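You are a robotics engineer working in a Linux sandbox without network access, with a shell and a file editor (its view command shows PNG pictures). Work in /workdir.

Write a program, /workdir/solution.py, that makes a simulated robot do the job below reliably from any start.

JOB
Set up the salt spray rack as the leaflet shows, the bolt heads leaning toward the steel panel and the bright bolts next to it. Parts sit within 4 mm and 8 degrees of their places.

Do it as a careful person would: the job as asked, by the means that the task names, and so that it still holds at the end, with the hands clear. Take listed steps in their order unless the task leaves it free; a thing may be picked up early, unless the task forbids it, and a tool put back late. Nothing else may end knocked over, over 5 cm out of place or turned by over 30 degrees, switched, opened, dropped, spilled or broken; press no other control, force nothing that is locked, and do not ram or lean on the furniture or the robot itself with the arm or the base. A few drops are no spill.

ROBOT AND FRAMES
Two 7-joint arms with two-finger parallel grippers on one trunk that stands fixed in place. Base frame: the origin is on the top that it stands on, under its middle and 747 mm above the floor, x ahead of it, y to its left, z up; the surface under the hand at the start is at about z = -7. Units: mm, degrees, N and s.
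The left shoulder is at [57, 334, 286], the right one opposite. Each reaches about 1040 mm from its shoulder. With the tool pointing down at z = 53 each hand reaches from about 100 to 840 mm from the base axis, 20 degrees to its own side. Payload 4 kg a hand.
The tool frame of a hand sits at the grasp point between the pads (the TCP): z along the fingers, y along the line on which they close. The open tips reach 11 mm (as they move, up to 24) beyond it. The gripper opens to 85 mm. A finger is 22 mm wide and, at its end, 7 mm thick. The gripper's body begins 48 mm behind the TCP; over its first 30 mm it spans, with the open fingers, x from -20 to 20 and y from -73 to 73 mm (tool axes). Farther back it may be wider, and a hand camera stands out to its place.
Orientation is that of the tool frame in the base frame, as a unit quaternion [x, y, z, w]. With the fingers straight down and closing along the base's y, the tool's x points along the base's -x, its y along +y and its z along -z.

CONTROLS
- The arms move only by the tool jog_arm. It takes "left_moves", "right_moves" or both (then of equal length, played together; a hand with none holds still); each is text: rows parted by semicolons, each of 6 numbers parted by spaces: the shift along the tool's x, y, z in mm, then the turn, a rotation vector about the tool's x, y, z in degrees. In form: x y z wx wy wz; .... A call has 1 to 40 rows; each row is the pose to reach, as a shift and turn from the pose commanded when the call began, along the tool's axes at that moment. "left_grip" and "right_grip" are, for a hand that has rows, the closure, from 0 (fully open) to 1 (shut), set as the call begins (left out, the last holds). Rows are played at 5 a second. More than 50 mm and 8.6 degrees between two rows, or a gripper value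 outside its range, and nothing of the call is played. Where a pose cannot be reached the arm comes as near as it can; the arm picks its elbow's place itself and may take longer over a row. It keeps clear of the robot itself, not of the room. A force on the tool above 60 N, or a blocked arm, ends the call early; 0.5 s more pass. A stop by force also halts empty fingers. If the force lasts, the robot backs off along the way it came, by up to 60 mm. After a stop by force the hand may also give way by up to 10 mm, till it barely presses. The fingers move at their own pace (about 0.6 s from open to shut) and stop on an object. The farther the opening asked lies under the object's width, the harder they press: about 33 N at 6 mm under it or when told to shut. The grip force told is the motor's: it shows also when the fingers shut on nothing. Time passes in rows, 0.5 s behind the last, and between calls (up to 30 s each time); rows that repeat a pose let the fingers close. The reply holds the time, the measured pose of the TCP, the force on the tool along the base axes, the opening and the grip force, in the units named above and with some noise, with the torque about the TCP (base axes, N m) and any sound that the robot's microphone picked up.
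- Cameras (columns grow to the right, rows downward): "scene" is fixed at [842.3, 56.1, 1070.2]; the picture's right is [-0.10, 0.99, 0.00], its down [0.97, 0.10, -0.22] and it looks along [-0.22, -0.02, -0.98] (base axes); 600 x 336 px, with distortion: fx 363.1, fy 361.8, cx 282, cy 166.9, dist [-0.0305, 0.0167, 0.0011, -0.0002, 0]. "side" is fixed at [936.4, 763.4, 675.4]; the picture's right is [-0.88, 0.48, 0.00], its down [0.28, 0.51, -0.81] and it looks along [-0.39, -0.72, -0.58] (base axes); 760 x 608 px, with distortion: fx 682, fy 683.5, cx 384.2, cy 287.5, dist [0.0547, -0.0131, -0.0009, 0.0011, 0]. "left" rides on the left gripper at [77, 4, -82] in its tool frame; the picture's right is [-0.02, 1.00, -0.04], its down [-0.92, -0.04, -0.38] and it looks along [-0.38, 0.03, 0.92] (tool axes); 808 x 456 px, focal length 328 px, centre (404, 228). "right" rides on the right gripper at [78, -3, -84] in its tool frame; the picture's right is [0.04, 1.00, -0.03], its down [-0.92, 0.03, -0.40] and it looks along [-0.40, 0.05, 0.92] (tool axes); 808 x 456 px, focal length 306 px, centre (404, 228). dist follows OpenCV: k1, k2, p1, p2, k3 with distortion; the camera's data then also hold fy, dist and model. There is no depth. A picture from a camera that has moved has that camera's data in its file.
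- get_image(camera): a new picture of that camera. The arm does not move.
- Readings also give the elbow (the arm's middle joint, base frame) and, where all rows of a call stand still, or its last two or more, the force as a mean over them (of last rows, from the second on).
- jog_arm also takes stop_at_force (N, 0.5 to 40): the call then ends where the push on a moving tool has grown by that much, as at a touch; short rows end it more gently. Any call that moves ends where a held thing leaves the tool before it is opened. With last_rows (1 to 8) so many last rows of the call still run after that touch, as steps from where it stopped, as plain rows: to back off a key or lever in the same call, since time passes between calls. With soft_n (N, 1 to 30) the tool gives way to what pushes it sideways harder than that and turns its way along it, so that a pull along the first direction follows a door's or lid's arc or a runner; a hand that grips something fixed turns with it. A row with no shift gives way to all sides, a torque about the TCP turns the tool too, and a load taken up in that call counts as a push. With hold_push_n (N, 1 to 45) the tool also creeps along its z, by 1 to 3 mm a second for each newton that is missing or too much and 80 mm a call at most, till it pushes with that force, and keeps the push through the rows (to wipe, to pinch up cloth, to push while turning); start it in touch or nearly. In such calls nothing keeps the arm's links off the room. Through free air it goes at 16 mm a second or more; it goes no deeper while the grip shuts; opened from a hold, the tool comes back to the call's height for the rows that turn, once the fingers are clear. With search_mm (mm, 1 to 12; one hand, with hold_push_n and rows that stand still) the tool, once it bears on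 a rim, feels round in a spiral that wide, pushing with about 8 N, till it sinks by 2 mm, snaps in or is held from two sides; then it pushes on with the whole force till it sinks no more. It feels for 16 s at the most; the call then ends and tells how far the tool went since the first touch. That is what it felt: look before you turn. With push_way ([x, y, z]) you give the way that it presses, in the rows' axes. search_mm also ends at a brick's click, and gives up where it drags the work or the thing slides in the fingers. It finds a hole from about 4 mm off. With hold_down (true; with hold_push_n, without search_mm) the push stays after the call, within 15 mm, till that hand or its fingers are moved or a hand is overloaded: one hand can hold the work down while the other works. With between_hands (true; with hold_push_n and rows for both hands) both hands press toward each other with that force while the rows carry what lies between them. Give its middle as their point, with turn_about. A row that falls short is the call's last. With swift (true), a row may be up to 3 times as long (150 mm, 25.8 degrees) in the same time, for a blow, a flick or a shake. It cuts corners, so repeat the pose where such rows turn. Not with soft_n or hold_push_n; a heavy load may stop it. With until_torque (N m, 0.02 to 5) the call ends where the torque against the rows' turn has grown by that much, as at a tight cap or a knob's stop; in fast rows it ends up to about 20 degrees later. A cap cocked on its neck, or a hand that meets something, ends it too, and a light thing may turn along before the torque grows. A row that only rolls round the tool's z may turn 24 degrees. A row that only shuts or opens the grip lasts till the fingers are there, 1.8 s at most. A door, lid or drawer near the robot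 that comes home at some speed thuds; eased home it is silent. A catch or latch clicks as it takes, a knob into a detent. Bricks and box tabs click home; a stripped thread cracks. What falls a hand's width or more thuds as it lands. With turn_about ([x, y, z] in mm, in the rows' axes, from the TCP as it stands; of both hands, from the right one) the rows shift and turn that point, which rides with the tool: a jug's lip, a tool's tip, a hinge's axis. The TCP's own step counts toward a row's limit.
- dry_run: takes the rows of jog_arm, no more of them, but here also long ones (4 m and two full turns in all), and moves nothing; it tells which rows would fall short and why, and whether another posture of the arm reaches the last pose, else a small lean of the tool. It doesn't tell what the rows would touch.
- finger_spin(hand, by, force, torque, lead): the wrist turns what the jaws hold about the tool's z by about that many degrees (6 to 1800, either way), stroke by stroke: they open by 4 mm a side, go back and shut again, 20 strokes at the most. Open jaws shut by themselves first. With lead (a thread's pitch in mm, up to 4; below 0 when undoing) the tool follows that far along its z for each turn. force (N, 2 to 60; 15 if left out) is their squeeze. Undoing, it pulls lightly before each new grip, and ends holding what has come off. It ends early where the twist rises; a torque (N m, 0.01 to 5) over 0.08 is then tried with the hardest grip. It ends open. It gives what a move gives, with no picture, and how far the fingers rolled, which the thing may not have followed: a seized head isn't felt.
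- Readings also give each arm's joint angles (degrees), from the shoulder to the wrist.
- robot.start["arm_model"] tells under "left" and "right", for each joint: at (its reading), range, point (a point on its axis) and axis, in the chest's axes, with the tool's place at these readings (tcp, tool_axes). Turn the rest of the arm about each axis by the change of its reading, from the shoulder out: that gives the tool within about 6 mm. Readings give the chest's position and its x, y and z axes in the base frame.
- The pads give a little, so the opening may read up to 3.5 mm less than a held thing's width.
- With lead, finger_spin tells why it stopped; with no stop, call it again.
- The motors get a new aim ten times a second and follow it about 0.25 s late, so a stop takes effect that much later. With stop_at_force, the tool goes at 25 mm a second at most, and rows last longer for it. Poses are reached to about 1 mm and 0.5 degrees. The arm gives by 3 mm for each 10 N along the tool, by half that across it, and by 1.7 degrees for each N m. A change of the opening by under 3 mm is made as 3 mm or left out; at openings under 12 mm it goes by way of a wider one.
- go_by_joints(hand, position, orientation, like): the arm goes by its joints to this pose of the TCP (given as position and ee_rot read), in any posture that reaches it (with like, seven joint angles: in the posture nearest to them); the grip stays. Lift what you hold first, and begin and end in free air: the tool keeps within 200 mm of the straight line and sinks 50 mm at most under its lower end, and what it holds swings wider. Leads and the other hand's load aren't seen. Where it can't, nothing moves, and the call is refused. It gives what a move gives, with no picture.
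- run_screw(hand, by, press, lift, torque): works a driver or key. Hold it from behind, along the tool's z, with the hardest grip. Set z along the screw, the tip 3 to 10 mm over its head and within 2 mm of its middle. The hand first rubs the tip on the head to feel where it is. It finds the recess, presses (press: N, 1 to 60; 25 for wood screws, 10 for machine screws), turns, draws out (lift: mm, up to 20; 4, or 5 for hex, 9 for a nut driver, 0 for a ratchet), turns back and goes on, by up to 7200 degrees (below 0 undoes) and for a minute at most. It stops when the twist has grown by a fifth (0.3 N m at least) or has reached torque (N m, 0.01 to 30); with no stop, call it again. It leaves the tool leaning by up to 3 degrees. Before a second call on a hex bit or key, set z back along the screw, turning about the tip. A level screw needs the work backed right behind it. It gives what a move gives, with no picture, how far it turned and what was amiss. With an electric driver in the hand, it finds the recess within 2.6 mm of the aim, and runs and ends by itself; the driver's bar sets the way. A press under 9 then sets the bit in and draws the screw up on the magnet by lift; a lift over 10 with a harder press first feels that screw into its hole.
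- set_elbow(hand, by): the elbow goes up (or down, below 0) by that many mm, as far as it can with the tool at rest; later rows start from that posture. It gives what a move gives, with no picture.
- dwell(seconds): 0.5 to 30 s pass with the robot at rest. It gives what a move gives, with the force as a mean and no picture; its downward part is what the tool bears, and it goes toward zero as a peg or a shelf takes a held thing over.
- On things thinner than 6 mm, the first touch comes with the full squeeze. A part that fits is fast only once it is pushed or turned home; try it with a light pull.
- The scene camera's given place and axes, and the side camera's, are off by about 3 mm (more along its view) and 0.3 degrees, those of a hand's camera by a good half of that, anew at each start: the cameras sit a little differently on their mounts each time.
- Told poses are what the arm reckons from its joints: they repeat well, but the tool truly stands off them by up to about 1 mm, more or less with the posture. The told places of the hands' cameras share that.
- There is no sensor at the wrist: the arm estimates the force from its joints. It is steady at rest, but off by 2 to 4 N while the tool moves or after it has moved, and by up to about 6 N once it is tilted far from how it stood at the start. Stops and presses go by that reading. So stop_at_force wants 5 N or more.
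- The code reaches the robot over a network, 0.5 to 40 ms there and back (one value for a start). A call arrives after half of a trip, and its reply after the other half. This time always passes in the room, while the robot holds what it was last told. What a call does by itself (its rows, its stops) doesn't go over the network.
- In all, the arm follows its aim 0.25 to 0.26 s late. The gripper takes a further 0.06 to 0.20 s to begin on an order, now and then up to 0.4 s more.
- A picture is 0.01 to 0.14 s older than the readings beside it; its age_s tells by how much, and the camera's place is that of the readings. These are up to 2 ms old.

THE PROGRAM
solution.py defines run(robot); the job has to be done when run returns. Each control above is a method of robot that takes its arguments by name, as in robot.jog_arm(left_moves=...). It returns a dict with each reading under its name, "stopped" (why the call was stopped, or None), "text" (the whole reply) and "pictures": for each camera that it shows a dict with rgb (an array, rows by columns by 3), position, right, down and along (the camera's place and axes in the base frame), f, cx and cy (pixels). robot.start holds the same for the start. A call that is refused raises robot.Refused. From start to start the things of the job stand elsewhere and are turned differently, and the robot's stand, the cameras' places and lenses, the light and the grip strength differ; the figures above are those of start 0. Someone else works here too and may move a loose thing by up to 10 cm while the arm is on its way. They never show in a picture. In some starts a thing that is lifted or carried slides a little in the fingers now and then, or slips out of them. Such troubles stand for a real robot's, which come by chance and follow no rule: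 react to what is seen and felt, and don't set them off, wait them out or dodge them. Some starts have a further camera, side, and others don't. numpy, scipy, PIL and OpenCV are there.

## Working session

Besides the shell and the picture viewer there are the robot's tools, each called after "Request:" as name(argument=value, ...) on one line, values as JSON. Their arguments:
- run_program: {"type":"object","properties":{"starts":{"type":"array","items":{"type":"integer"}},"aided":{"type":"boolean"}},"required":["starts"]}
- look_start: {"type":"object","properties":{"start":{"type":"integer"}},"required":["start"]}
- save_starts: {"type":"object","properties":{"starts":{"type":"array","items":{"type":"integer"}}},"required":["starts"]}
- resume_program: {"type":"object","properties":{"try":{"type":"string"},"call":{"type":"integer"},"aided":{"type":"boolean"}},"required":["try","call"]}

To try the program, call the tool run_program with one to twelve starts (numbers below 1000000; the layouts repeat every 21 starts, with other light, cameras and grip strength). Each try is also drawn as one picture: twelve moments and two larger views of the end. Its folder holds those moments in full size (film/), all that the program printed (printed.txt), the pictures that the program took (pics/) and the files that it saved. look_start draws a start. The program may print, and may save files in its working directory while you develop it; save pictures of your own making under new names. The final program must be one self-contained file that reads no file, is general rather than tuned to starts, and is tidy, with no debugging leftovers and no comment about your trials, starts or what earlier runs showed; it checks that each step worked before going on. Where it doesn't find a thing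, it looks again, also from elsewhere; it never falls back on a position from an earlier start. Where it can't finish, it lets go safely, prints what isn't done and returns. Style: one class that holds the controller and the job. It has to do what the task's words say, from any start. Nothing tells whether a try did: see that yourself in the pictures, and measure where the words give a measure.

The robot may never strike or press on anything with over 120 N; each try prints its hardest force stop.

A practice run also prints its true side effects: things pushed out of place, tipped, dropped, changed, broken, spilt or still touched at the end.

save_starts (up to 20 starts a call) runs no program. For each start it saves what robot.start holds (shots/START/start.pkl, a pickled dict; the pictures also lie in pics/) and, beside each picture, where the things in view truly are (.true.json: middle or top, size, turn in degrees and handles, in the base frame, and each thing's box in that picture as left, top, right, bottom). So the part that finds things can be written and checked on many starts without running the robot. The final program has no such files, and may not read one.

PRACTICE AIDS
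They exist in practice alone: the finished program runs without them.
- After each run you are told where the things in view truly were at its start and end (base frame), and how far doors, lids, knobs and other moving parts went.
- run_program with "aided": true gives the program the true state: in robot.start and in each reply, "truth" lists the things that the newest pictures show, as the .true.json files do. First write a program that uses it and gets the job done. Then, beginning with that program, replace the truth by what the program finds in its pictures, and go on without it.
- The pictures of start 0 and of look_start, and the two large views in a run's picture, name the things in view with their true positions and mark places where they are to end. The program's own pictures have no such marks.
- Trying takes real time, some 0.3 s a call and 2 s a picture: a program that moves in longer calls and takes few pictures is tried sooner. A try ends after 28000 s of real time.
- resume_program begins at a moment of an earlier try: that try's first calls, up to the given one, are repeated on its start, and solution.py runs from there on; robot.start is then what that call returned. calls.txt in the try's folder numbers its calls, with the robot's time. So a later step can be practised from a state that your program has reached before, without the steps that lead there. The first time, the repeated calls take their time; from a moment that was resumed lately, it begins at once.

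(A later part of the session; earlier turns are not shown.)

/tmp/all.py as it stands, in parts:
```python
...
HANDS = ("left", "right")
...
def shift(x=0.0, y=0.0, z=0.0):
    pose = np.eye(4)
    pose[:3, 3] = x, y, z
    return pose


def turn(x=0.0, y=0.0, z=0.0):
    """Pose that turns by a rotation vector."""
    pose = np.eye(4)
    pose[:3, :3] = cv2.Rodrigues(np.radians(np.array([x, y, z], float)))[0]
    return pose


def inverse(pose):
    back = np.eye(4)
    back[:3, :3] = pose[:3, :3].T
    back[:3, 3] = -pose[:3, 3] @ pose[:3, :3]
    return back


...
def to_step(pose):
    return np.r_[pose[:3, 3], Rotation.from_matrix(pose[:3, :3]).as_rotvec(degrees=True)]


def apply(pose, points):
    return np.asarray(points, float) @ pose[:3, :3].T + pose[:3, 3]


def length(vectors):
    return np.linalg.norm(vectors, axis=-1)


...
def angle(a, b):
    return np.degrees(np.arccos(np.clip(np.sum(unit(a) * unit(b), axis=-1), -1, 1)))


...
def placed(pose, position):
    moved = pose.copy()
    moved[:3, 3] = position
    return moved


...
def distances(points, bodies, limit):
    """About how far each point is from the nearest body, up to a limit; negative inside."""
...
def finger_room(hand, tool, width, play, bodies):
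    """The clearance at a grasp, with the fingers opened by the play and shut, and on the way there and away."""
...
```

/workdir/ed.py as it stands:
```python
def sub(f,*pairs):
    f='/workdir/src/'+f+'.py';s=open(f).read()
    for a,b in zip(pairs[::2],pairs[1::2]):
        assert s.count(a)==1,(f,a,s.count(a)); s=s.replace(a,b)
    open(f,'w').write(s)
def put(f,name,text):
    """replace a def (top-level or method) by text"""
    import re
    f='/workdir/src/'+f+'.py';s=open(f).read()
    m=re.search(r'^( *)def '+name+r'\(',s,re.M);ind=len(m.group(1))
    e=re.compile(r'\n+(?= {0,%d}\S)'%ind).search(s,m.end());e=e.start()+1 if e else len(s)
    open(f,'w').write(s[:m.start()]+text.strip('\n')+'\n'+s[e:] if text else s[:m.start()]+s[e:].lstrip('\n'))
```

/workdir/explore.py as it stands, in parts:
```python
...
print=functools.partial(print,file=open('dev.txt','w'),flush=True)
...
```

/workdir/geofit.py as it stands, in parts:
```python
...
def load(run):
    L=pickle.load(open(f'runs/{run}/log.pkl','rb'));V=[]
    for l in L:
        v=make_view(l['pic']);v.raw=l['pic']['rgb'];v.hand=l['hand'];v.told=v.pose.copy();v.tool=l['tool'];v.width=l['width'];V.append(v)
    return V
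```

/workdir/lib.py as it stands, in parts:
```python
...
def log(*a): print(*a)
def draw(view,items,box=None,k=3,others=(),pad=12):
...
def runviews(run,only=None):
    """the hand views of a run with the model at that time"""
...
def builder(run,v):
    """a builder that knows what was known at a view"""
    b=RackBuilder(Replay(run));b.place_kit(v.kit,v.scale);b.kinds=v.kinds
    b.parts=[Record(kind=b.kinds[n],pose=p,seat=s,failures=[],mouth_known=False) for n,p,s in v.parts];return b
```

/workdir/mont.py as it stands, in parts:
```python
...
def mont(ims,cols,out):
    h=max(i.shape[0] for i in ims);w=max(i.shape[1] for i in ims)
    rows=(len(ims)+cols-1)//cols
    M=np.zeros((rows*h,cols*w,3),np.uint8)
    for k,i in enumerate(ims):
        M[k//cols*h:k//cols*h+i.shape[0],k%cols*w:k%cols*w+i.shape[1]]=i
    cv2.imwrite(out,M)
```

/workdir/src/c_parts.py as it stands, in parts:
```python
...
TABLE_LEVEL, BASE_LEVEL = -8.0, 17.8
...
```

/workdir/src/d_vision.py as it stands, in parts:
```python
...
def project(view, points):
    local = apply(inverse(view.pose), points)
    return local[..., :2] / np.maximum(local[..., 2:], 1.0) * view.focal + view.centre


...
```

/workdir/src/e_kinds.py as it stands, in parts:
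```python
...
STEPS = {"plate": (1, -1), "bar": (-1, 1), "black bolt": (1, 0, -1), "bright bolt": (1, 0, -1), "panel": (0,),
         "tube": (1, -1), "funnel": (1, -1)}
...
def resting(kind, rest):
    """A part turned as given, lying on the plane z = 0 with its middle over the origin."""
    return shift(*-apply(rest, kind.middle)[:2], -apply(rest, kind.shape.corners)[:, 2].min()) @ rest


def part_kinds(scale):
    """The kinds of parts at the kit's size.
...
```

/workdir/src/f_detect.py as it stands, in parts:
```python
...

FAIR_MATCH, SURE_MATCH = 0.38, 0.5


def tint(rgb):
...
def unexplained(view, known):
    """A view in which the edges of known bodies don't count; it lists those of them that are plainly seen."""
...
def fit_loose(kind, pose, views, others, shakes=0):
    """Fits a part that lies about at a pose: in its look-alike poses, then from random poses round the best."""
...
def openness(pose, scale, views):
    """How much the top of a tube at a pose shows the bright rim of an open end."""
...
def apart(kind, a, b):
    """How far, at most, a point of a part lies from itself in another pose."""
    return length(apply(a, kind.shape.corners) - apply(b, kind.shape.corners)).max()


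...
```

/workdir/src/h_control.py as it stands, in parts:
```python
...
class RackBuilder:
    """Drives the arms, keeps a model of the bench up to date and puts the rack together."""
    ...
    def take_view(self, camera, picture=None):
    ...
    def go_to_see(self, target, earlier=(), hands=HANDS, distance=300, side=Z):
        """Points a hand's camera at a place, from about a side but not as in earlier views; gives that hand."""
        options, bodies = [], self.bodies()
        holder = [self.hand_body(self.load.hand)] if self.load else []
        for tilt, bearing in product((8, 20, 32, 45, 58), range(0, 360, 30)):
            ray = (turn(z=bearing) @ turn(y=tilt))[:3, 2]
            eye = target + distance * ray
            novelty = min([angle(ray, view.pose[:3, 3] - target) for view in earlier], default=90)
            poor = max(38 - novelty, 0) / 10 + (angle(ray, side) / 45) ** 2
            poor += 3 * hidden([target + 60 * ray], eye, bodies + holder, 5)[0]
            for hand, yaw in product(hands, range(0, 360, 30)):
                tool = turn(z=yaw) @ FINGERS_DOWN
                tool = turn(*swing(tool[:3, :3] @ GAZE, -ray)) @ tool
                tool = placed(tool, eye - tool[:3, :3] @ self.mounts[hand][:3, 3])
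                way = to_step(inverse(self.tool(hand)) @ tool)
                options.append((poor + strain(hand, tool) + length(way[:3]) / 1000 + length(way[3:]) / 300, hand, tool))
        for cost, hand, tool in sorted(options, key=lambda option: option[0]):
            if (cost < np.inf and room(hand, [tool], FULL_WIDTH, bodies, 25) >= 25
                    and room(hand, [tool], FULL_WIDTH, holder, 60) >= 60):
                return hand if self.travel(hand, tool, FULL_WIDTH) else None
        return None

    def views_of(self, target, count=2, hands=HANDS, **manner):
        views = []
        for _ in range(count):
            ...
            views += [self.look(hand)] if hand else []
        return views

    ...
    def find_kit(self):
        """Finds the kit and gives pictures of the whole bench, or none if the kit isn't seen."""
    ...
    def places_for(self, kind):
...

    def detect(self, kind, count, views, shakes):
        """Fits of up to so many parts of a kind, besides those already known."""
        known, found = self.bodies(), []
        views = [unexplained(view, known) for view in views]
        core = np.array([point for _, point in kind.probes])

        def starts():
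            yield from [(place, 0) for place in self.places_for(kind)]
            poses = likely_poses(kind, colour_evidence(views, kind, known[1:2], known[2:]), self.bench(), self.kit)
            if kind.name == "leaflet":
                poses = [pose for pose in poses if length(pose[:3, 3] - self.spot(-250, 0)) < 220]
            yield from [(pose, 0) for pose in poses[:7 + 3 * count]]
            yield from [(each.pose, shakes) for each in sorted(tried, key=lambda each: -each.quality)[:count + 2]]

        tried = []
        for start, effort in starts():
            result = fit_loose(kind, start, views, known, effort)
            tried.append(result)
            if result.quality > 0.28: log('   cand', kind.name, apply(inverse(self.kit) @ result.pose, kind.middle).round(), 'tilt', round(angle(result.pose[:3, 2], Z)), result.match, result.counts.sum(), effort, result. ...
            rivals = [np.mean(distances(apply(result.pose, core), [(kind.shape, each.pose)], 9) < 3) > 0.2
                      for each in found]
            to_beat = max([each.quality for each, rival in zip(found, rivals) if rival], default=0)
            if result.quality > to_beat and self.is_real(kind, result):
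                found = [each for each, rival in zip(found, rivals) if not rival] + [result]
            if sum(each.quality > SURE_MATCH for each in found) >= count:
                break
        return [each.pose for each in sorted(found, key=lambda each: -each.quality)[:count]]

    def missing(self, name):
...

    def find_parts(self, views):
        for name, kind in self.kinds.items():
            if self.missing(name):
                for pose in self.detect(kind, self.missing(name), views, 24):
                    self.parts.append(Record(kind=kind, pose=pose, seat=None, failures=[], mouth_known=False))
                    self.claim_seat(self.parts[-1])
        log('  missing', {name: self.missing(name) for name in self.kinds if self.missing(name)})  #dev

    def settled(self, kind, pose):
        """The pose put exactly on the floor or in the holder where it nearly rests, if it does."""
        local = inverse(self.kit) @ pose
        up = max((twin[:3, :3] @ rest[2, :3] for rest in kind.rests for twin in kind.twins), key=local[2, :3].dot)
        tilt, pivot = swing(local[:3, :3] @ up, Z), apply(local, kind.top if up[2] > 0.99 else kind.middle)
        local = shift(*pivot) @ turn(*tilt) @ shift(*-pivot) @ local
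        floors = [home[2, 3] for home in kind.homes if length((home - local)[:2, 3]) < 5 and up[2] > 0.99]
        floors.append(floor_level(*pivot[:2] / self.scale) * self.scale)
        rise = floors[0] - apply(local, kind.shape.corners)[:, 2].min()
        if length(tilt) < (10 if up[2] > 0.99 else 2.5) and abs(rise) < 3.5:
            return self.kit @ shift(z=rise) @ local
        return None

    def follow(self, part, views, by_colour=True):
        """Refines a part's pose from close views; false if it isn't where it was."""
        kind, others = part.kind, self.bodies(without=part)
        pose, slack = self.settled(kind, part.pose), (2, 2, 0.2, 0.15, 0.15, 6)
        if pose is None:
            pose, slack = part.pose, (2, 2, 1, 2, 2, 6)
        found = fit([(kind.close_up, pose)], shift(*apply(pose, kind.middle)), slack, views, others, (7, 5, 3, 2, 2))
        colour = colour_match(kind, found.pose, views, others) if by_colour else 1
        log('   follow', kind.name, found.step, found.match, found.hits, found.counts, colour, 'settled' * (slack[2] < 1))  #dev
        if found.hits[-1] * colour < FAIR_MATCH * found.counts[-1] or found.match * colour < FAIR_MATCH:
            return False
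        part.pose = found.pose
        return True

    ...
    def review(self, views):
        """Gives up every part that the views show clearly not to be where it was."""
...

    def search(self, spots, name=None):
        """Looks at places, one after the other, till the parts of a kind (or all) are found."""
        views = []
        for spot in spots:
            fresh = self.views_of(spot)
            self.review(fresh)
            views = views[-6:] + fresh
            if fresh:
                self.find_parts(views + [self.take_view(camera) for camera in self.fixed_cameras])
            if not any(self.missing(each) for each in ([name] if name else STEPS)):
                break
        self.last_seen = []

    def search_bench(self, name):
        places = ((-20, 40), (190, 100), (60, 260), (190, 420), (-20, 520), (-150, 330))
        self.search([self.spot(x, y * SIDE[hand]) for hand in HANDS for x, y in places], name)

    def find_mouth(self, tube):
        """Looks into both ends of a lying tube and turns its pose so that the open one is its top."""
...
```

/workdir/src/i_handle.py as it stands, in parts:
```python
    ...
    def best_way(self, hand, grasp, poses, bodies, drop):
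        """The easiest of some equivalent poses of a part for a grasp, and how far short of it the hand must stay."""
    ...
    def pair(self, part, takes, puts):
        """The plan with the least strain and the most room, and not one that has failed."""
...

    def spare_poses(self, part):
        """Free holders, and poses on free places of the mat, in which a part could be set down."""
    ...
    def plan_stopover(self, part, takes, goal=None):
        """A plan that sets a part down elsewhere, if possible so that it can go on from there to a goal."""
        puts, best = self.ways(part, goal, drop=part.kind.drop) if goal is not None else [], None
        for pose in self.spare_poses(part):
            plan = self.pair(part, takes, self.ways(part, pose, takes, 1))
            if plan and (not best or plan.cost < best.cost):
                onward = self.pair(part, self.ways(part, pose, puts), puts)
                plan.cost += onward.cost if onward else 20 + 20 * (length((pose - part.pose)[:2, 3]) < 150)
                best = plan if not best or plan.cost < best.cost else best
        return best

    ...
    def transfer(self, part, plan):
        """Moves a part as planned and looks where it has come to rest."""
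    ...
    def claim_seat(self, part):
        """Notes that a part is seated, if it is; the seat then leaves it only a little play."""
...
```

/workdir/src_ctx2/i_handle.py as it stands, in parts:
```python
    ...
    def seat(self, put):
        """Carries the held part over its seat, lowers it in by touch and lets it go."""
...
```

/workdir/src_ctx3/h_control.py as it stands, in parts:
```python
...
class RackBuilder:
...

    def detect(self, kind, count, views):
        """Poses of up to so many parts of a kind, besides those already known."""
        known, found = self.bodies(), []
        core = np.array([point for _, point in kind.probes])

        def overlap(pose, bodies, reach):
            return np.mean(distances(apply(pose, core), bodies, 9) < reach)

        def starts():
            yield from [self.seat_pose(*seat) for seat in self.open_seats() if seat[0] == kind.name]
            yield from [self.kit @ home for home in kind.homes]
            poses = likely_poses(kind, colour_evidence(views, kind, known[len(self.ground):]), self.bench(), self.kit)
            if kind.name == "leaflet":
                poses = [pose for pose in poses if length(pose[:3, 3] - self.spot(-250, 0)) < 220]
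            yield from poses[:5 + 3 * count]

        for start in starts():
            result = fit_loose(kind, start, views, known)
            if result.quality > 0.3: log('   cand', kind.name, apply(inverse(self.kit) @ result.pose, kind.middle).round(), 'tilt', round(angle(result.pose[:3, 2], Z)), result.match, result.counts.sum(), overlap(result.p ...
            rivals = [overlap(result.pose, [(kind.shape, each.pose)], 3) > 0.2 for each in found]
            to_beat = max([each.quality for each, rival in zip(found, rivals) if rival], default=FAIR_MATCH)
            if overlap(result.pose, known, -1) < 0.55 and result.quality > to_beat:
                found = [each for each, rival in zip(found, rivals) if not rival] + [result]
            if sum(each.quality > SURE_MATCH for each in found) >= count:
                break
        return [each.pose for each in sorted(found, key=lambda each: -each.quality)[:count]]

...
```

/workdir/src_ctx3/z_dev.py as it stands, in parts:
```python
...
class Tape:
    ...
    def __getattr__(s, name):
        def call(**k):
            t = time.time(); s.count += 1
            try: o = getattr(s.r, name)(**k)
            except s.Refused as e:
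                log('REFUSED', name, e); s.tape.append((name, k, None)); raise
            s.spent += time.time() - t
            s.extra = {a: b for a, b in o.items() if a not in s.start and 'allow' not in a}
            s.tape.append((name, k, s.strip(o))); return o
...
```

```bash
cd /workdir && cp -r src src_ctx4 && cat ed.py lib.py t21.py && ls runs && cat s.py d.py
```

```text
def sub(f,*pairs):
    f='/workdir/src/'+f+'.py';s=open(f).read()
    for a,b in zip(pairs[::2],pairs[1::2]):
        assert s.count(a)==1,(f,a,s.count(a)); s=s.replace(a,b)
    open(f,'w').write(s)
def put(f,name,text):
    """replace a def (top-level or method) by text"""
    import re
    f='/workdir/src/'+f+'.py';s=open(f).read()
    m=re.search(r'^( *)def '+name+r'\(',s,re.M);ind=len(m.group(1))
    e=re.compile(r'\n+(?= {0,%d}\S)'%ind).search(s,m.end());e=e.start()+1 if e else len(s)
    open(f,'w').write(s[:m.start()]+text.strip('\n')+'\n'+s[e:] if text else s[:m.start()]+s[e:].lstrip('\n'))
import pickle,json,os,sys,glob,time
os.environ.setdefault('OMP_NUM_THREADS','1')
_s=''.join(open(_f).read() for _f in sorted(glob.glob('/workdir/src/[a-y]_*.py')));open('/tmp/all.py','w').write(_s);exec(compile(_s,'/tmp/all.py','exec'))
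from mont import mont
import tr
np.set_printoptions(suppress=True,precision=2,linewidth=200)
def log(*a): print(*a)
def draw(view,items,box=None,k=3,others=(),pad=12):
    im=np.ascontiguousarray(getattr(view,'raw',view.rgb)[...,::-1]).astype(np.uint8)
    if box is None:
        P=np.vstack([project(view,apply(p,s.corners)) for s,p in items]);box=np.r_[np.maximum(P.min(0)-pad,0),np.minimum(P.max(0)+pad,im.shape[1::-1])].astype(int)
    if isinstance(box,int): box=(0,0,im.shape[1],im.shape[0])
    x0,y0,x1,y1=box
    if x1-x0<5 or y1-y0<5: return np.zeros((5,5,3),np.uint8)
    if k>20: k=k/max(x1-x0,y1-y0)
    im=cv2.resize(im[y0:y1,x0:x1],None,fx=k,fy=k,interpolation=cv2.INTER_CUBIC)
    if items:
      for u in project(view,visible_edges(view,items,others)[0]):
        cv2.circle(im,tuple((((u-[x0,y0]+.5)*k-.5)*16).astype(int).tolist()),16,(255,0,255),-1,cv2.LINE_AA,4)
    return im
def truekit(st):
    T=tr.truth(st);o,ex,ey,L=tr.frame(T);s=L/430;a=np.degrees(np.arctan2(ex[1],ex[0]))
    return shift(o[0],o[1],o[2]-47*s)@turn(z=a)@shift(x=5*s),s
REPLAY=True
exec(compile(open('/workdir/src/z_dev.py').read(),'z_dev','exec'))
class End(Exception): pass
class Replay:
    """feeds the recorded replies of a run"""
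    class Refused(Exception): pass
    def __init__(s,run,upto=10**9):
        s.dir=glob.glob(f'/workdir/runs/{run}')[0];s.tape=pickle.load(open(s.dir+'/tape.pkl','rb'));s.count=0;s.extra=None;s.upto=upto;s.files=sorted(glob.glob(s.dir+'/pics/*.png'),key=lambda f:int(os.path.basename(f).split('_')[0]))[len(s.tape[0][2]['pictures']):];s.file=dict(zip([i for i,t in enumerate(s.tape) if i and t[2] and t[2]['pictures']],s.files));s.start=s.reply(0);s.number=int(s.dir.split('start')[-1].split('_')[0])
    def reply(s,n):
        o=dict(s.tape[n][2]);o['pictures']={c:dict(p,rgb=cv2.imread(s.file[n] if n else f'{s.dir}/pics/000_{c}.png')[...,::-1]) for c,p in o['pictures'].items()};return o
    def __getattr__(s,name):
        def call(**k):
            s.count+=1
            if s.count>=min(len(s.tape),s.upto+1) or s.tape[s.count][0]!=name: raise End(f'{s.count} {name}')
            return s.reply(s.count)
        return call
def runviews(run,only=None):
    """the hand views of a run with the model at that time"""
    r=Replay(run);out=[];K=None
    for d in pickle.load(open(r.dir+'/views.pkl','rb')):
        if only is not None and not (only(d) if callable(only) else d['number'] in only): continue
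        p=r.reply(d['number'])['pictures'][d['camera']];v=make_view(p);v.raw=p['rgb'];vars(v).update(d);v.clear=cv2.imdecode(d['clear'],0)
        if K is None or K[0]!=v.scale: K=v.scale,part_kinds(v.scale),[finish(x,v.scale) for x in (ground_shape(),base_shape(),holders_shape())]
        v.kinds=K[1];v.anchors=[(x,v.kit) for x in K[2]];v.bodies=v.anchors+[(K[1][n].shape,p) for n,p,s in v.parts];out.append(v)
    return out
def drawhits(v,items,others=(),size=500,pad=12):
    P=np.vstack([project(v,apply(p,s.corners)) for s,p in items]);x0,y0,x1,y1=box=np.r_[np.maximum(P.min(0)-pad,0),np.minimum(P.max(0)+pad,v.clear.shape[::-1])].astype(int)
    im=draw(v,[],box,size);k=size/max(x1-x0,y1-y0)
    pts,d=visible_edges(v,items,others);_,o,s=edge_offsets(v,pts,d,2)
    for u,ok in zip(project(v,pts),(s>0)&(abs(o)<1)):
        cv2.circle(im,tuple((((u-[x0,y0]+.5)*k-.5)*16).astype(int).tolist()),24,(0,200,0) if ok else (255,0,255),-1,cv2.LINE_AA,4)
    return im

def builder(run,v):
    """a builder that knows what was known at a view"""
    b=RackBuilder(Replay(run));b.place_kit(v.kit,v.scale);b.kinds=v.kinds
    b.parts=[Record(kind=b.kinds[n],pose=p,seat=s,failures=[],mouth_known=False) for n,p,s in v.parts];return b
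from lib import *
run,name=sys.argv[1],sys.argv[2];V=runviews(run,list(map(int,sys.argv[3:])));b=builder(run,V[-1]);k=b.kinds[name];t=time.time()
P=b.detect(k,1,V,24);print(time.time()-t)
if P: mont([drawhits(unexplained(v,b.bodies()),[(k.shape,P[0])],b.bodies(),400) for v in V],4,'v/a.png')
003_start1
004_start1
004_start8
005_start1
005_start8
006_start1
007_start0
007_start10
007_start13
007_start15
007_start18
007_start2
007_start20
008_start8
009_start22
010_start21
010_start31
010_start34
010_start39
011_start34
011_start39
import sys,glob,re
for d in sorted(sum([glob.glob(f'runs/{a}*') for a in sys.argv[1:]],[])):
    print('#####',d,open(d+'/printed.txt').read().strip()[-300:]);head=None;n=0
    for l in open(d+'/dev.txt'):
        l=re.sub(r' +',' ',l.replace('np.float64','').replace('array','')).strip()
        if l.startswith('=='): head=l
        n+='SEATED' in l
        if re.search(r'LOST|STOP|SHORT|SEARCHED|REFUSED|Error|SLID|KIT|NO WAY|mouth|missing {.+}|None$',l):
            if head and head!=l: print(re.sub(r"[(),']",'',head));head=None
            print('  ',re.sub(r'F \[.*?\] ','',l)[:150])
        if l.startswith('calls'): print('  seated',n,l)
import sys,glob,re
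# d.py RUN from to : compact log between call numbers
d=glob.glob(f'runs/{sys.argv[1]}*')[0];a,b=int(sys.argv[2]),int(sys.argv[3]);n=0
for l in open(d+'/dev.txt'):
    m=re.search(r'#(\d+)|look . (\d+)',l)
    if m: n=int(m.group(1) or m.group(2))
    if a<=n<=b:
        l=re.sub(r' +',' ',l.replace('np.float64','').replace('array','')).strip()
        l=re.sub(r"\{'left_mean force.*?\}",'',l).replace("'stop_at_force': ",'saf').replace('[ ','[').replace(' ]',']')
        if 'q' in sys.argv[4:] and l.startswith('#') and not re.search('STOP|SHORT|hold_push',l): continue
        if 'j' not in sys.argv[4:]: l=re.sub(r'j6.*sp \d+','',l)
        print(l[:220])
```

```bash
cd /workdir && sed -i 's/without=part)/without=[part])/g' src/*.py && cat > e.py <<'EOF'
from ed import *
put('h_control','bodies','''
    def bodies(self, without=()):
        """Everything known on the bench, as shapes with their poses: first the ground, the base and the holders."""
        absent = {*map(id, without), id(self.load and self.load.part)}
        parts = [(part.kind.shape, part.pose) for part in self.parts if id(part) not in absent]
        return self.fixtures + self.posts + self.keep_out + parts
''')
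put('i_handle','ways','''
    def ways(self, part, pose, like=None, drop=0.0, ignored=()):
        """How the hands can hold a part at a pose: any grasp that works, or one answer for each of some ways."""
        bodies, poses = self.bodies(without=[part, *ignored]), [pose @ twin for twin in part.kind.twins]
        if like is not None:
            return [self.best_way(way.hand, way.grasp, poses, bodies, drop) for way in like]
        ways = [self.best_way(hand, grasp, poses, bodies, drop) for grasp in part.kind.grasps for hand in HANDS]
        return [way for way in ways if way]
''')
sub('i_handle','''        for pose in self.spare_poses(part):
            plan = self.pair(part, takes, self.ways(part, pose, takes, 1))
''','''        for pose in self.spare_poses(part):
            elsewhere = self.load or min(apart(part.kind, pose @ twin, part.pose) for twin in part.kind.twins) > 20
            plan = elsewhere and self.pair(part, takes, self.ways(part, pose, takes, 1))
''')
put('i_handle','choose','''
    def blocker(self, part):
        """The loose part that is most in the way of taking this one, if there is such a part."""
        loose = [other for other in self.parts if other is not part and other.kind.lays and not other.seat]
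        takes = self.ways(part, part.pose, ignored=loose)
        if not (loose and takes):
            return None
        way = min(takes, key=lambda take: take.cost + take.grasp.cost)
        gaps = [finger_room(way.hand, way.pose @ way.grasp.tool, way.grasp.width, way.play,
                            [(other.kind.shape, other.pose)]) for other in loose]
        return loose[np.argmin(gaps)] if min(gaps) < 1 else None

    def choose(self, parts, goal):
        """A part and a plan: straight to the goal, else by way of another place, else clearing the way first."""
        parts = sorted(parts, key=lambda part: length((part.pose - goal)[:2, 3]) + 200 * len(part.failures))
        options = []
        for part in parts:
            takes = self.ways(part, part.pose)
            plan = self.pair(part, takes, self.ways(part, goal, takes, part.kind.drop))
            if plan:
                return part, plan
            options.append((part, takes, goal))
        options += [(other, self.ways(other, other.pose), None) for other in map(self.blocker, parts) if other]
        for part, takes, target in options:
            plan = takes and self.plan_stopover(part, takes, target)
            if plan:
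                log('  STOPOVER', part.kind.name, to_step(inverse(self.kit) @ plan.put.pose).round(), target is None)  #dev
                return part, plan
        return None, None
''')
put('h_control','find_parts','''
    def find_parts(self, views):
        """Adds the missing parts that the views show, and gives those of them that lie about."""
        strays = []
        for name, kind in self.kinds.items():
            for pose in self.detect(kind, self.missing(name), views) if self.missing(name) else ():
                part = Record(kind=kind, pose=pose, seat=None, failures=[], mouth_known=False)
                self.parts.append(part)
                if name in STEPS and not self.claim_seat(part):
                    strays.append(part)
        log('  missing', {name: self.missing(name) for name in self.kinds if self.missing(name)})  #dev
        return strays

    def confirm(self, part):
        """Takes a close look at a part that was found lying about, and gives the views."""
        kind, known = part.kind, self.bodies(without=[part])
        views = self.views_of(apply(part.pose, kind.middle), distance=200)
        if views:
            found = fit_loose(kind, part.pose, [unexplained(view, known) for view in views], known, SHAKES)
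            log('   confirm', kind.name, apart(kind, part.pose, found.pose), found.match, found.counts, found.quality, 'tilt', angle(found.pose[:3, 2], Z))  #dev
            part.pose = found.pose
            if not self.is_real(kind, found, known):
                self.forget(part)
        return views
''')
put('h_control','is_real','''
    def is_real(self, kind, found, known):
        """Whether a fit is good enough, and lies inside nothing but a holder or a seat."""
        core = apply(found.pose, [point for _, point in kind.probes])
        held = any(length((found.pose - place)[:3, 3]) < 8 and angle(found.pose[:3, 2], place[:3, 2]) < 9
                   for place in self.places_for(kind))
        return found.quality > FAIR_MATCH and (held or np.mean(distances(core, known, 9) < -1) < 0.15)
''')
put('h_control','lose','''
    def forget(self, part):
        self.parts = [each for each in self.parts if each is not part]

    def lose(self, part):
        """Forgets where a part is, and notes where to look for it."""
        log('  LOST', part.kind.name, apply(inverse(self.kit) @ part.pose, part.kind.middle).round(), part.seat, self.robot.count)  #dev
        self.forget(part)
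        self.last_seen.append(apply(part.pose, part.kind.middle) * (1, 1, 0) + 40 * Z)
''')
put('h_control','search','''
    def search(self, spots, name=None):
        """Looks at places, one after the other, till the parts of a kind (or all) are found."""
        views, close_ups = [], []
        for spot in spots:
            fresh = self.views_of(spot)
            self.review(fresh)
            views = views[-6:] + fresh
            overviews = [self.take_view(camera) for camera in self.fixed_cameras]
            for _ in range(2 if fresh else 0):
                strays = self.find_parts(views + overviews + close_ups[-6:])
                close_ups += [view for part in strays for view in self.confirm(part)]
                if not strays:
                    break
            if not any(self.missing(each) for each in ([name] if name else STEPS)):
                break
        self.last_seen = []
''')
sub('h_control','def detect(self, kind, count, views, shakes):','def detect(self, kind, count, views):',
 '[(each.pose, shakes) for each in','[(each.pose, SHAKES) for each in',
 'for start, effort in starts():\n            result = fit_loose(kind, start, views, known, effort)','for start, shakes in starts():\n            result = fit_loose(kind, start, views, known, shakes)',
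 'result.counts.sum(), effort, result.quality, self.is_real(kind, result))','result.counts.sum(), shakes, result.quality, self.is_real(kind, result, known))',
 'and self.is_real(kind, result):','and self.is_real(kind, result, known):')
sub('f_detect','FAIR_MATCH, SURE_MATCH = 0.38, 0.5\n','FAIR_MATCH, SURE_MATCH = 0.38, 0.5\nSHAKES = 24\n')
EOF
python3 e.py && sed -i 's/b.detect(k,1,V,24)/b.detect(k,1,V)/' t21.py && python3 s.py 011_start34 | head -30 && python3 d.py 011_start34 205 232 | cut -c1-200 | head -60
```

```text
##### runs/011_start34 Not in the rack: bright bolt, panel, tube, tube, funnel, funnel
== black bolt 0 121 right costs [0.11 0.  0.85] short 4 lean [16 5]
   LOST black bolt [ 139. -306. 27.] None 125
== black bolt 0 132 right costs [0.11 0.  0.85] short 4 lean [16 5]
   LOST black bolt [ 139. -307. 28.] None 134
== black bolt 0 141 right costs [0.11 0.  0.85] short 4 lean [17 5]
   LOST black bolt [ 139. -307. 28.] None 143
== black bolt 0 150 right costs [0.11 0.  0.85] short 4 lean [17 5]
   LOST black bolt [ 139. -307. 28.] None 152
== black bolt 0 159 right costs [0.11 0.  0.85] short 4 lean [17 5]
   grip [-0.24 -0.01 -0.16 -0. 4.61 0.02] 0.552 [24] SLID
== black bolt -1 177 right costs [0.11 0.24 0.85] short 4 lean [15 5]
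   grip [-0.3 0.13 -0.21 0.13 4.46 0.01] 0.552 [24] SLID
== bright bolt 0 213 left costs [0.11 0.  0.85] short 4 lean [15 35]
   #223 l n20 d [ 289.1 50.9 -154.8] miss [ 100.2 -224.6 -43.3 27. 16.8 69.5] w 6.4 j6 63/63 j7 20/13 sw -5 sp 487 STOP stopped in row 7 (left hand): the
   LOST bright bolt [170. 227. 106.] None 223
== bright bolt 0 229 right costs [0.11 0.02 0.85] short 4 lean [16 5]
   grip [-0.5 -0.05 -0.36 0.64 3.86 0.09] 0.607 [51] SLID
   grip [ 0.28 0.15 1.21 0.52 -4.78 -0.04] 0.66 [48 41] SLID
   grip [ 0. 0.21 -1.27 0.03 5.99 0. ] 0.62 [24 21] SLID
== bright bolt -1 255 right costs [0.44 0.11 0.97] short 6 lean [15 26]
   LOST bright bolt [ 134. -345. 35.] None 258
   STOPOVER panel [105. 196. 7. 0. -20. -0.] True
== bright bolt -1 265 left costs [0.  0.05 0.03] short 0 lean [19 20]
   grip [-2.44 -0.63 0.94 0.24 -2.56 -0.52] 0.771 [25 66] SLID
   grip [-0.03 -0.08 1.86 0.56 1.1 -0.03] 0.742 [25 67] SLID
   #287 l n14 d [-0.5 -0.5 25. ] miss [ 0.1 0.5 -12.6 -0.1 -0. -0.3] w 1.3 j6 32/36 j7 -13/-29 sw -9 sp 386 {'stop_at_force': 8.0} STOP stopped in row 10
   grip [ 0.1 0.11 -4.6 0.78 0.98 -0.12] 0.76 [24 67] SLID
   #296 l n14 d [ 0.1 -0.9 25. ] miss [ 0.2 0.7 -17.6 0.4 -0. 0.4] w 1.3 j6 33/38 j7 -11/-27 sw -9 sp 392 {'stop_at_force': 8.0} STOP stopped in row 8 (l
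   #297 l n2 d [-0. 0. -0.] miss [ 1. -2.9 15.4 -0.2 -0. -0.8] w 1.6 j6 31/35 j7 -11/-28 sw -9 sp 390 {'hold_push_n': 10, 'search_mm': 3} STOP stopped in
look r 205 [-0.4 -0.5 0.3] [839] [937]
grip [-0.48 0.04 -0.3 -0.07 -0.01 0.02] 0.78 [54]
#206 r n3 d [0.1 -0.1 18.] miss [-0.4 0.1 -0.7 -0. -0.2 0.3] F [-1.6, 0.6, 0.9] w 17.3  {saf12.0}
look r 207 [-0.5 -0.3 0.6] [770] [866]
grip [-0.34 0.07 -0.22 -0.05 0.17 0.] 0.746 [54]
#208 r n2 d [0. 0.1 2.3] miss [-0.2 0.1 0.1 -0. -0.2 0.4] F [-1.7, 1.2, 0.0] w 17.3 
#209 r n19 d [0.1 0. 46.8] miss [-0. -0.2 -0.5 -0.2 -0.1 -0.1] F [-2.3, -0.4, 1.2] w 17.3  {saf8.0}
down 1.599 entry 42.929 short 1.14
look r 210 [-0.6 -0.7 0.4] [441] [525]
grip [-0.3 0.04 -0.19 -0.06 0.47 -0.04] 0.657 [30]
placed 1.546 0.663
#211 r n3 d [0. -0. 0.] miss [-0. -0.1 -0.7 0.3 0.1 -0.3] F [-0.6, 1.3, 1.3] w 29.1  
#212 r n6 d [0. -0. -60.] miss [-0.4 -0.2 -0.4 0.2 0.1 -0.3] F [-2.0, -0.6, -0.4] w 29.1 
look r 213 [-0.7 -0.4 0.4] [819] [913]
follow bright bolt [-0.09 0.39 -0.34 -0.24 0.43 0.03] 0.755 [40] [48] 1
SEATED ('bright bolt', 1) [0.29 -0.52 -0.25] 0.5 213
== bright bolt 0 213 ('left', 'costs', ([0.11, 0. , 0.85]), 'short', 4, 'lean', [15, 35])
#214 r n20 d [-468.9 306.3 -5.3] miss [0. -0.4 0.1 -0.2 -0.3 0.2] F [-0.3, 0.4, -0.8] w 29.1  
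#215 l n11 d [237.1 -4.8 196.7] miss [-0.5 0.8 1.2 -0.2 0.1 0.1] F [1.5, 0.4, 0.1] w 29.1 
look l 216 [-0.2 0.1 0.7] [400] [459]
follow bright bolt [0.31 0.1 0.02 -0. -0. -1.26] 0.727 [64] [83] 1 settled
#217 l n4 d [0. 49.7 40.1] miss [0.4 0.5 0.5 -0.2 -0.1 0.] F [0.4, 0.5, -1.9] w 29.1 
look l 218 [-0.2 -0.2 0.5] [389] [428]
follow bright bolt [-0.04 0.12 0.04 -0. -0.04 -0.39] 0.75 [65 61] [83 80] 1 settled
#219 l n1 d [-0.3 -0.3 4.7] miss [-1.1 1. 0.9 -0.3 -0.2 -0.4] F [3.0, -1.5, 1.9] w 29.1 
#220 l n6 d [0.2 -0.2 24.9] miss [-0.1 0.1 0.2 -0.1 -0.1 0.1] F [0.8, -0.4, 1.4] w 29.1  {saf10.0}
#221 l n3 d [-0. 0. 0.] miss [-0.1 0.1 0.1 -0.2 -0.1 0.1] F [0.6, -0.7, 1.8] w 17.3  
gripped 17.171 17.3
#222 l n9 d [-7.3 0. -27.] miss [0.1 -0. -0.1 -0. -0.1 0.1] F [-0.4, -0.5, -0.6] w 17.3 
#223 l n20 d [289.1 50.9 -154.8] miss [100.2 -224.6 -43.3 27. 16.8 69.5] F [-0.4, 1.9, -1.7] w 6.4  STOP stopped in row 7 (left hand): the held thing left the tool; the commanded pose is now the measu
LOST bright bolt [170. 227. 106.] None 223
#224 l n6 d [-59.9 8.7 -93.2] miss [-0.4 -0.2 0.6 0.1 0.1 -0.2] F [2.7, -1.0, -1.0] w 85.1  
look l 225 [0.4 -0.2 0.7] [628] [701]
#226 l n9 d [-82.8 -85.9 48.6] miss [0.4 0.3 -0.1 0.2 0.1 -0.1] F [1.5, 0.5, 0.2] w 85.1  
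look l 227 [0.4 0. 0.3] [719] [843]
cand bright bolt [135. 264. 41.] tilt 14 0.389 252 0.1 0.389
cand bright bolt [134. 306. 36.] tilt 14 0.408 267 0.2 0.408
cand bright bolt [146. 348. 21.] tilt 3 0.351 203 0.6 0.351
cand bright bolt [134. -345. 35.] tilt 15 0.489 128 0.2 0.489
cand bright bolt [132. -295. 22.] tilt 14 0.305 100 0.4 0.305
cand bright bolt [138. -266. 15.] tilt 9 0.324 97 0.6 0.324
cand bright bolt [172. 228. 8.] tilt 85 0.417 343 0.0 0.417
missing {}
== bright bolt 0 229 ('right', 'costs', ([0.11, 0.02, 0.85]), 'short', 4, 'lean', [16, 5])
#230 l n15 d [17.8 -73.6 -206.1] miss [0.1 -0.5 -0.2 -0.1 -0.1 0.] F [-0.1, 1.1, -1.3] w 85.1  
#231 r n17 d [295.8 340.7 197.2] miss [-0.2 1.1 0.8 -0.3 0. -0.] F [0.0, -1.9, -1.7] w 29.1 
look r 232 [0.3 0. 0.4] [424] [488]
follow bright bolt [0.12 -0.19 -0.01 -0.05 0.04 -1.19] 0.541 [40] [69] 1 settled
```

```bash
cd /workdir && cat > e.py <<'EOF'
from ed import *
sub('h_control','''        for tilt, bearing in product((8, 20, 32, 45, 58), range(0, 360, 30)):''','''        for tilt, bearing, back in product((8, 20, 32, 45, 58), range(0, 360, 30), (0, 60)):''',
'eye = target + distance * ray','eye = target + (distance + back) * ray',
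'(angle(ray, side) / 45) ** 2\n','(angle(ray, side) / 45) ** 2 + back / 80\n')
EOF
python3 e.py; grep -n "mouth" runs/*/dev.txt | cut -c1-150; cat > t23.py <<'EOF'
from lib import *
import re
ims=[];S=[]
for run in ['007_start10','007_start13','010_start31','010_start34']:
    L=open(f'runs/{run}/dev.txt').read().split('\n');nums=[]
    for i,l in enumerate(L):
        if 'mouth' in l: nums+=[int(m.group(1)) for x in L[:i] for m in [re.search(r'look . (\d+)',x)] if m][-2:]
    if not nums: continue
    print(run,nums);V=runviews(run,nums)
    for a,b_ in zip(V[::2],V[1::2]):
        b=builder(run,b_);t=min([p for p in b.parts if p.kind.name=='tube' and abs(p.pose[2,2])<.7],key=lambda p:length(p.pose[:3,3]-a.pose[:3,3]))
        b.follow(t,[a,b_]);ends=[t.pose,t.pose@shift(*t.kind.top)@turn(y=180)]
        for v in (a,b_):
            e=max(ends,key=lambda e:(v.pose[:3,3]-apply(e,t.kind.middle))@e[:3,2]);S.append((run,v.number,v.raw,v.pose,v.focal,v.centre,e,v.scale))
            c=project(v,apply(e,t.kind.top)).astype(int);im=draw(v,[],(c[0]-45,c[1]-45,c[0]+45,c[1]+45),3)
            cv2.putText(im,f'{run[-2:]} {v.number} {openness(e,v.scale,[v]):.2f} {angle(v.pose[:3,3]-apply(e,t.kind.top),e[:3,2]):.0f}',(3,16),0,.55,(0,0,255),1);ims.append(im)
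pickle.dump(S,open('mouths.pkl','wb'));mont(ims,4,'v/a.png')
EOF
python3 t23.py
```

```text
runs/010_start31/dev.txt:431:   mouth [np.float32(0.09757447), np.float32(-0.026499271)]
runs/010_start31/dev.txt:522:   mouth [np.float32(0.05996132), np.float32(-0.05911708)]
runs/010_start31/dev.txt:567:   mouth [np.float32(-0.12920856), np.float32(-0.07128525)]
010_start31 [277, 283, 342, 346, 375, 378]
   follow tube [ 4.13 -0.01 -0.39  0.   -0.02  0.08] 0.74 [101  98] [149 115] 1 settled
   follow tube [-3.78  0.02  0.41 -0.    0.01  0.36] 0.714 [101  94] [150 118] 1 settled
   follow tube [ 0.41 -1.28  3.04 -0.37 -0.41  0.34] 0.69 [103  75] [143 110] 1 
```

View /workdir/v/a.png

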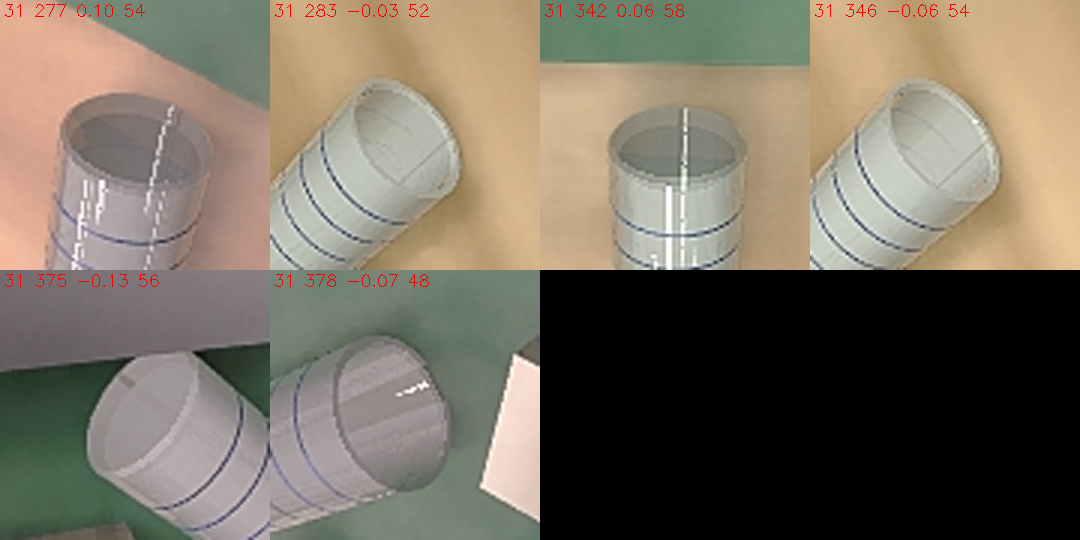

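```bash
cd /workdir && python3 - <<'EOF'
import json,glob
for st in (10,13,31,34):
    f=sorted(glob.glob(f'shots/{st}/pics/*scene*.true.json'))[0];T=json.load(open(f))
    T=T if isinstance(T,list) else T.get('things',T)
    for t in T:
        if 'tube' in json.dumps(t) or 'cylinder' in json.dumps(t): print(st,json.dumps(t)[:260])
EOF
python3 d.py 010_start31 283 410 q | grep -v "^look" | cut -c1-150 | head -70
```

```text
10 {"name": "fog measuring tube", "centre": [540.0, -143.0, 54.0], "size": [29.0, 29.0, 95.0], "yaw": -117.0, "tilt": 0, "foot_top_z": [6.0, 101.0], "box": [256, 128, 265, 143]}
10 {"name": "fog measuring tube", "centre": [273.0, 379.0, 13.0], "size": [29.0, 29.0, 95.0], "yaw": -88.0, "tilt": 90, "foot_top_z": [-4.0, 30.0], "box": [392, 182, 410, 202]}
13 {"name": "fog measuring tube", "centre": [700.0, -204.0, 47.0], "size": [29.0, 29.0, 95.0], "yaw": 145.0, "tilt": 0, "foot_top_z": [-1.0, 95.0], "box": [368, 162, 384, 174]}
13 {"name": "fog measuring tube", "centre": [256.0, 370.0, 6.0], "size": [29.0, 29.0, 95.0], "yaw": 46.0, "tilt": 90, "foot_top_z": [-11.0, 23.0], "box": [123, 175, 158, 190]}
31 {"name": "fog measuring tube", "centre": [540.0, -143.0, 54.0], "size": [29.0, 29.0, 95.0], "yaw": -117.0, "tilt": 0, "foot_top_z": [6.0, 101.0], "box": [262, 130, 272, 150]}
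31 {"name": "fog measuring tube", "centre": [273.0, 379.0, 13.0], "size": [29.0, 29.0, 95.0], "yaw": -88.0, "tilt": 90, "foot_top_z": [-4.0, 30.0], "box": [407, 191, 432, 216]}
34 {"name": "fog measuring tube", "centre": [700.0, -204.0, 47.0], "size": [29.0, 29.0, 95.0], "yaw": 145.0, "tilt": 0, "foot_top_z": [-1.0, 95.0], "box": [220, 147, 238, 164]}
34 {"name": "fog measuring tube", "centre": [256.0, 370.0, 6.0], "size": [29.0, 29.0, 95.0], "yaw": 46.0, "tilt": 90, "foot_top_z": [-11.0, 23.0], "box": [466, 135, 503, 152]}
follow tube [4.13 -0.01 -0.39 0. -0.02 0.08] 0.74 [101 98] [149 115] 1 settled
mouth [np.float32(0.09757447), np.float32(-0.026499271)]
== tube 1 283 ('right', 'costs', ([0., 0., 0.]), 'short', 0, 'lean', [0, 0])
follow tube [-0.1 0.31 0.02 -0.08 0.05 0.13] 0.8 [124] [150] 1 settled
follow tube [-0.04 -0.09 0.01 -0.15 0.06 0.21] 0.81 [124 123] [150 150] 1 settled
gripped 28.551 28.1
grip [0.83 0.07 -0.11 -0.55 0. -0.] 0.893 [98]
grip [0.14 -0.01 -0.14 0.02 -0.03 0.] 0.874 [98]
#303 r n11 d [-0. 0.2 18.4] miss [0.6 -0.4 -13.7 0.1 -0.1 0.1] F [1.9, -1.0, 1.1] w 28.1  {saf8.0} STOP stopped in row 8 (right hand): the force on th
down 13.734 entry 13.324 short 0.0
grip [0.03 -0.02 -0.09 0.06 -0.14 -0.] 0.893 [98]
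grip [0.08 0.03 -0.07 0.07 -0.03 0.] 0.893 [98]
#310 r n11 d [-0.1 0.1 18.3] miss [0.5 -0.3 -13.8 -0.1 0. 0.1] F [0.3, -1.6, 2.2] w 28.1  {saf8.0} STOP stopped in row 7 (right hand): the force on th
down 13.77 entry 13.324 short 0.0
#311 r n2 d [0. 0. -0.] miss [1.1 -2.9 13.5 1. 0.7 0.2] F [0.1, -0.6, 1.6] w 27.5  {'hold_push_n': 10, 'search_mm': 3} STOP stopped in row 2 (right ha
SEARCHED 0.295
grip [0. -0.02 -0.36 0.27 -1.97 0.] 0.883 [72]
placed 0.588 4.816
grip [-0.06 0.03 -0.01 0.02 0.06 0.] 0.596 [98 68]
grip [0.02 -0. 0. 0.03 -0.01 0.] 0.577 [98 65]
#322 r n11 d [-0.6 0. 18.3] miss [0.4 0.2 -13.8 -0. -0.1 0.2] F [-0.1, -0.9, -0.2] w 27.5  {saf8.0} STOP stopped in row 7 (right hand): the force on t
down 13.774 entry 13.324 short 0.0
#323 r n2 d [0. 0. -0.] miss [0.1 -3.9 14.3 -1.3 0.6 -0.7] F [2.1, 0.8, -0.4] w 27.5  {'hold_push_n': 10, 'search_mm': 4} STOP stopped in row 2 (right
SEARCHED -0.484
grip [0.21 -0. -0.73 -0.06 -1.83 -0.] 0.897 [68 34]
placed -1.553 0.749
follow tube [-0.54 -0.72 -1.69 -0.71 -0.16 0.] 0.866 [110] [122] 1
SEATED ('tube', 1) [-0.68 -0.1 -1.69] 0.7 328
STOPOVER tube [67. -352. 0. 0. 0. 15.] False
== tube -1 328 ('right', 'costs', ([2.09, 1.89, 0.36]), 'short', 0, 'lean', [21, 75])
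follow tube [0.39 0.47 -0.01 0. -0. 2.37] 0.321 [35] [104] 1 settled
LOST tube [-137. 315. 6.] None 331
cand tube [-6. -118. 63.] tilt 8 0.305 290 0.0 0.305
cand tube [-136. 315. 6.] tilt 89 0.486 524 0.0 0.486
missing {}
follow tube [-3.78 0.02 0.41 -0. 0.01 0.36] 0.714 [101 94] [150 118] 1 settled
mouth [np.float32(0.05996132), np.float32(-0.05911708)]
STOPOVER tube [67. -352. 0. 0. 0. 15.] False
== tube -1 346 ('right', 'costs', ([2.09, 1.69, 0.36]), 'short', 0, 'lean', [21, 75])
follow tube [-1.25 0.37 -0.01 0. -0.01 0.11] 0.798 [87] [104] 1 settled
follow tube [0.17 -0.87 0.28 0. -0.01 -0.64] 0.517 [53 56] [104 102] 1 settled
gripped 28.551 28.4
#360 r n20 d [-292.3 -25.8 -206.2] miss [-0. 0.2 0.2 0. 0.1 -0.] F [0.3, 0.2, -0.4] w 18.8  STOP stopped in row 20 (right hand): the held thing left t
LOST tube [124. -246. 170.] None 360
cand tube [72. 256. 60.] tilt 2 0.326 302 0.0 0.326
cand tube [81. -190. -5.] tilt 83 0.503 138 0.556 0.503
cand tube [96. -205. 51.] tilt 3 0.32 536 0.0 0.32
cand tube [-296. -527. 3.] tilt 90 0.343 397 0.0 0.343
cand tube [-288. -525. 6.] tilt 90 0.307 344 0.0 0.307
cand tube [-279. -526. 4.] tilt 88 0.308 417 0.0 0.308
missing {'tube': 1}
cand tube [87. -187. 9.] tilt 87 0.511 643 0.111 0.511
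missing {}
follow tube [0.41 -1.28 3.04 -0.37 -0.41 0.34] 0.69 [103 75] [143 110] 1
mouth [np.float32(-0.12920856), np.float32(-0.07128525)]
== tube -1 378 ('right', 'costs', ([2.09, 0.61, 1.07]), 'short', 0, 'lean', [18, 75])
follow tube [-0.55 0.46 0.83 -1.5 -1.67 0.3] 0.723 [81] [107] 1
follow tube [1.32 -0.55 -0.2 0.1 0.11 0.08] 0.682 [85 97] [114 148] 1 settled
gripped 28.551 27.5
grip [0.57 0.09 0.34 -0.09 -0.46 -0.29] 0.827 [105]
grip [-0.04 0.01 0.08 -0.01 -0.04 -0.03] 0.764 [105]
down -0.246 entry 13.324 short 0.0
grip [0.74 -0.17 -1.58 0.32 -1.7 0.43] 0.878 [77] SLID
placed 1.125 4.18
follow tube [0.18 0.1 0.66 0.8 0.16 -0.] 0.744 [96] [124] 1
SEATED ('tube', -1) [0.28 -0.58 0.65] 0.8 399
== funnel 1 399 ('left', 'costs', ([0., 0., 0.]), 'short', 0, 'lean', [32, 32])
follow funnel [-6.25 0.41 0.12 0.01 0.03 0.02] 0.68 [244] [354] 1 settled
follow funnel [-0.18 0.01 0.29 -0.02 0.02 0.04] 0.711 [238 287] [350 383] 1 settled
gripped 3.807 7.2
```

```bash
cd /workdir && cat build.py && cat > x_mouth.py <<'EOF'

def main(robot):
    b = RackBuilder(robot); views = b.find_kit(); b.kinds = part_kinds(b.scale); b.keep_out = []; b.find_parts(views); del views
    rng = np.random.default_rng(int(abs(b.kit[0, 3]) * 1000))
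    def ends_of(t, tag):
        for label, end in (('open', t.pose), ('closed', t.pose @ shift(*t.kind.top) @ turn(y=180))):
            for side, n in ((end[:3, 2] + 0.4 * Z, 2), (0.3 * end[:3, 2] + Z, 1)):
                for v in b.views_of(apply(end, t.kind.top), n, distance=170, side=side): log('SAMPLE', tag, label, v.number)
        log('TRUTH', tag, t.pose[:3, 2], apply(t.pose, t.kind.middle), [(x['centre'], x['yaw'], x['tilt']) for x in robot.tape[-1][2].get('truth', []) if 'measuring tube' in x['name'] and 'centre' in x])
    for t in [p for p in b.parts if p.kind.name == 'tube' and p.pose[2, 2] < .7]: ends_of(t, 'found')
    t = [p for p in b.parts if p.kind.name == 'tube' and p.pose[2, 2] > .9][0]
    for k in range(3):
        poses = [p for p in b.spare_poses(t) if abs(p[2, 2]) < .1]
        if k == 2: poses = [placed(b.kit, b.spot(-140, y, TABLE_LEVEL)) @ resting(t.kind, lay) for lay in t.kind.lays[1:] for y in (330, -330)]
        takes = b.ways(t, t.pose)
        for i in rng.permutation(len(poses)):
            plan = angle(poses[i][:3, 2], t.pose[:3, 2]) > 60 and b.pair(t, takes, b.ways(t, poses[i], takes, 1))
            if plan: break
        if not plan: break
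        b.transfer(t, plan); t.failures = []
        if not any(p is t for p in b.parts): log('gone'); break
        ends_of(t, k)
EOF
sed -i "s/if a not in s.start and 'allow' not in a/if a not in s.start and 'allow' not in a and a != 'truth'/" src/z_dev.py; python3 build.py x_mouth.py
```

```text
import sys,glob,re
# build.py [final | tail.py]
src=''.join(open(f).read() for f in sorted(glob.glob('/workdir/src/[a-y]_*.py')))
if sys.argv[1:]==['final']:
    src=''.join(l for l in src.splitlines(True) if '#dev' not in l)
else:
    src=src.replace('def run(robot):','def main(robot):')+open('/workdir/src/z_dev.py').read()+''.join(open(f).read() for f in sys.argv[1:])
compile(src,'solution.py','exec');open('/workdir/solution.py','w').write(src);print(len(src.splitlines()),'lines')
1842 lines
```

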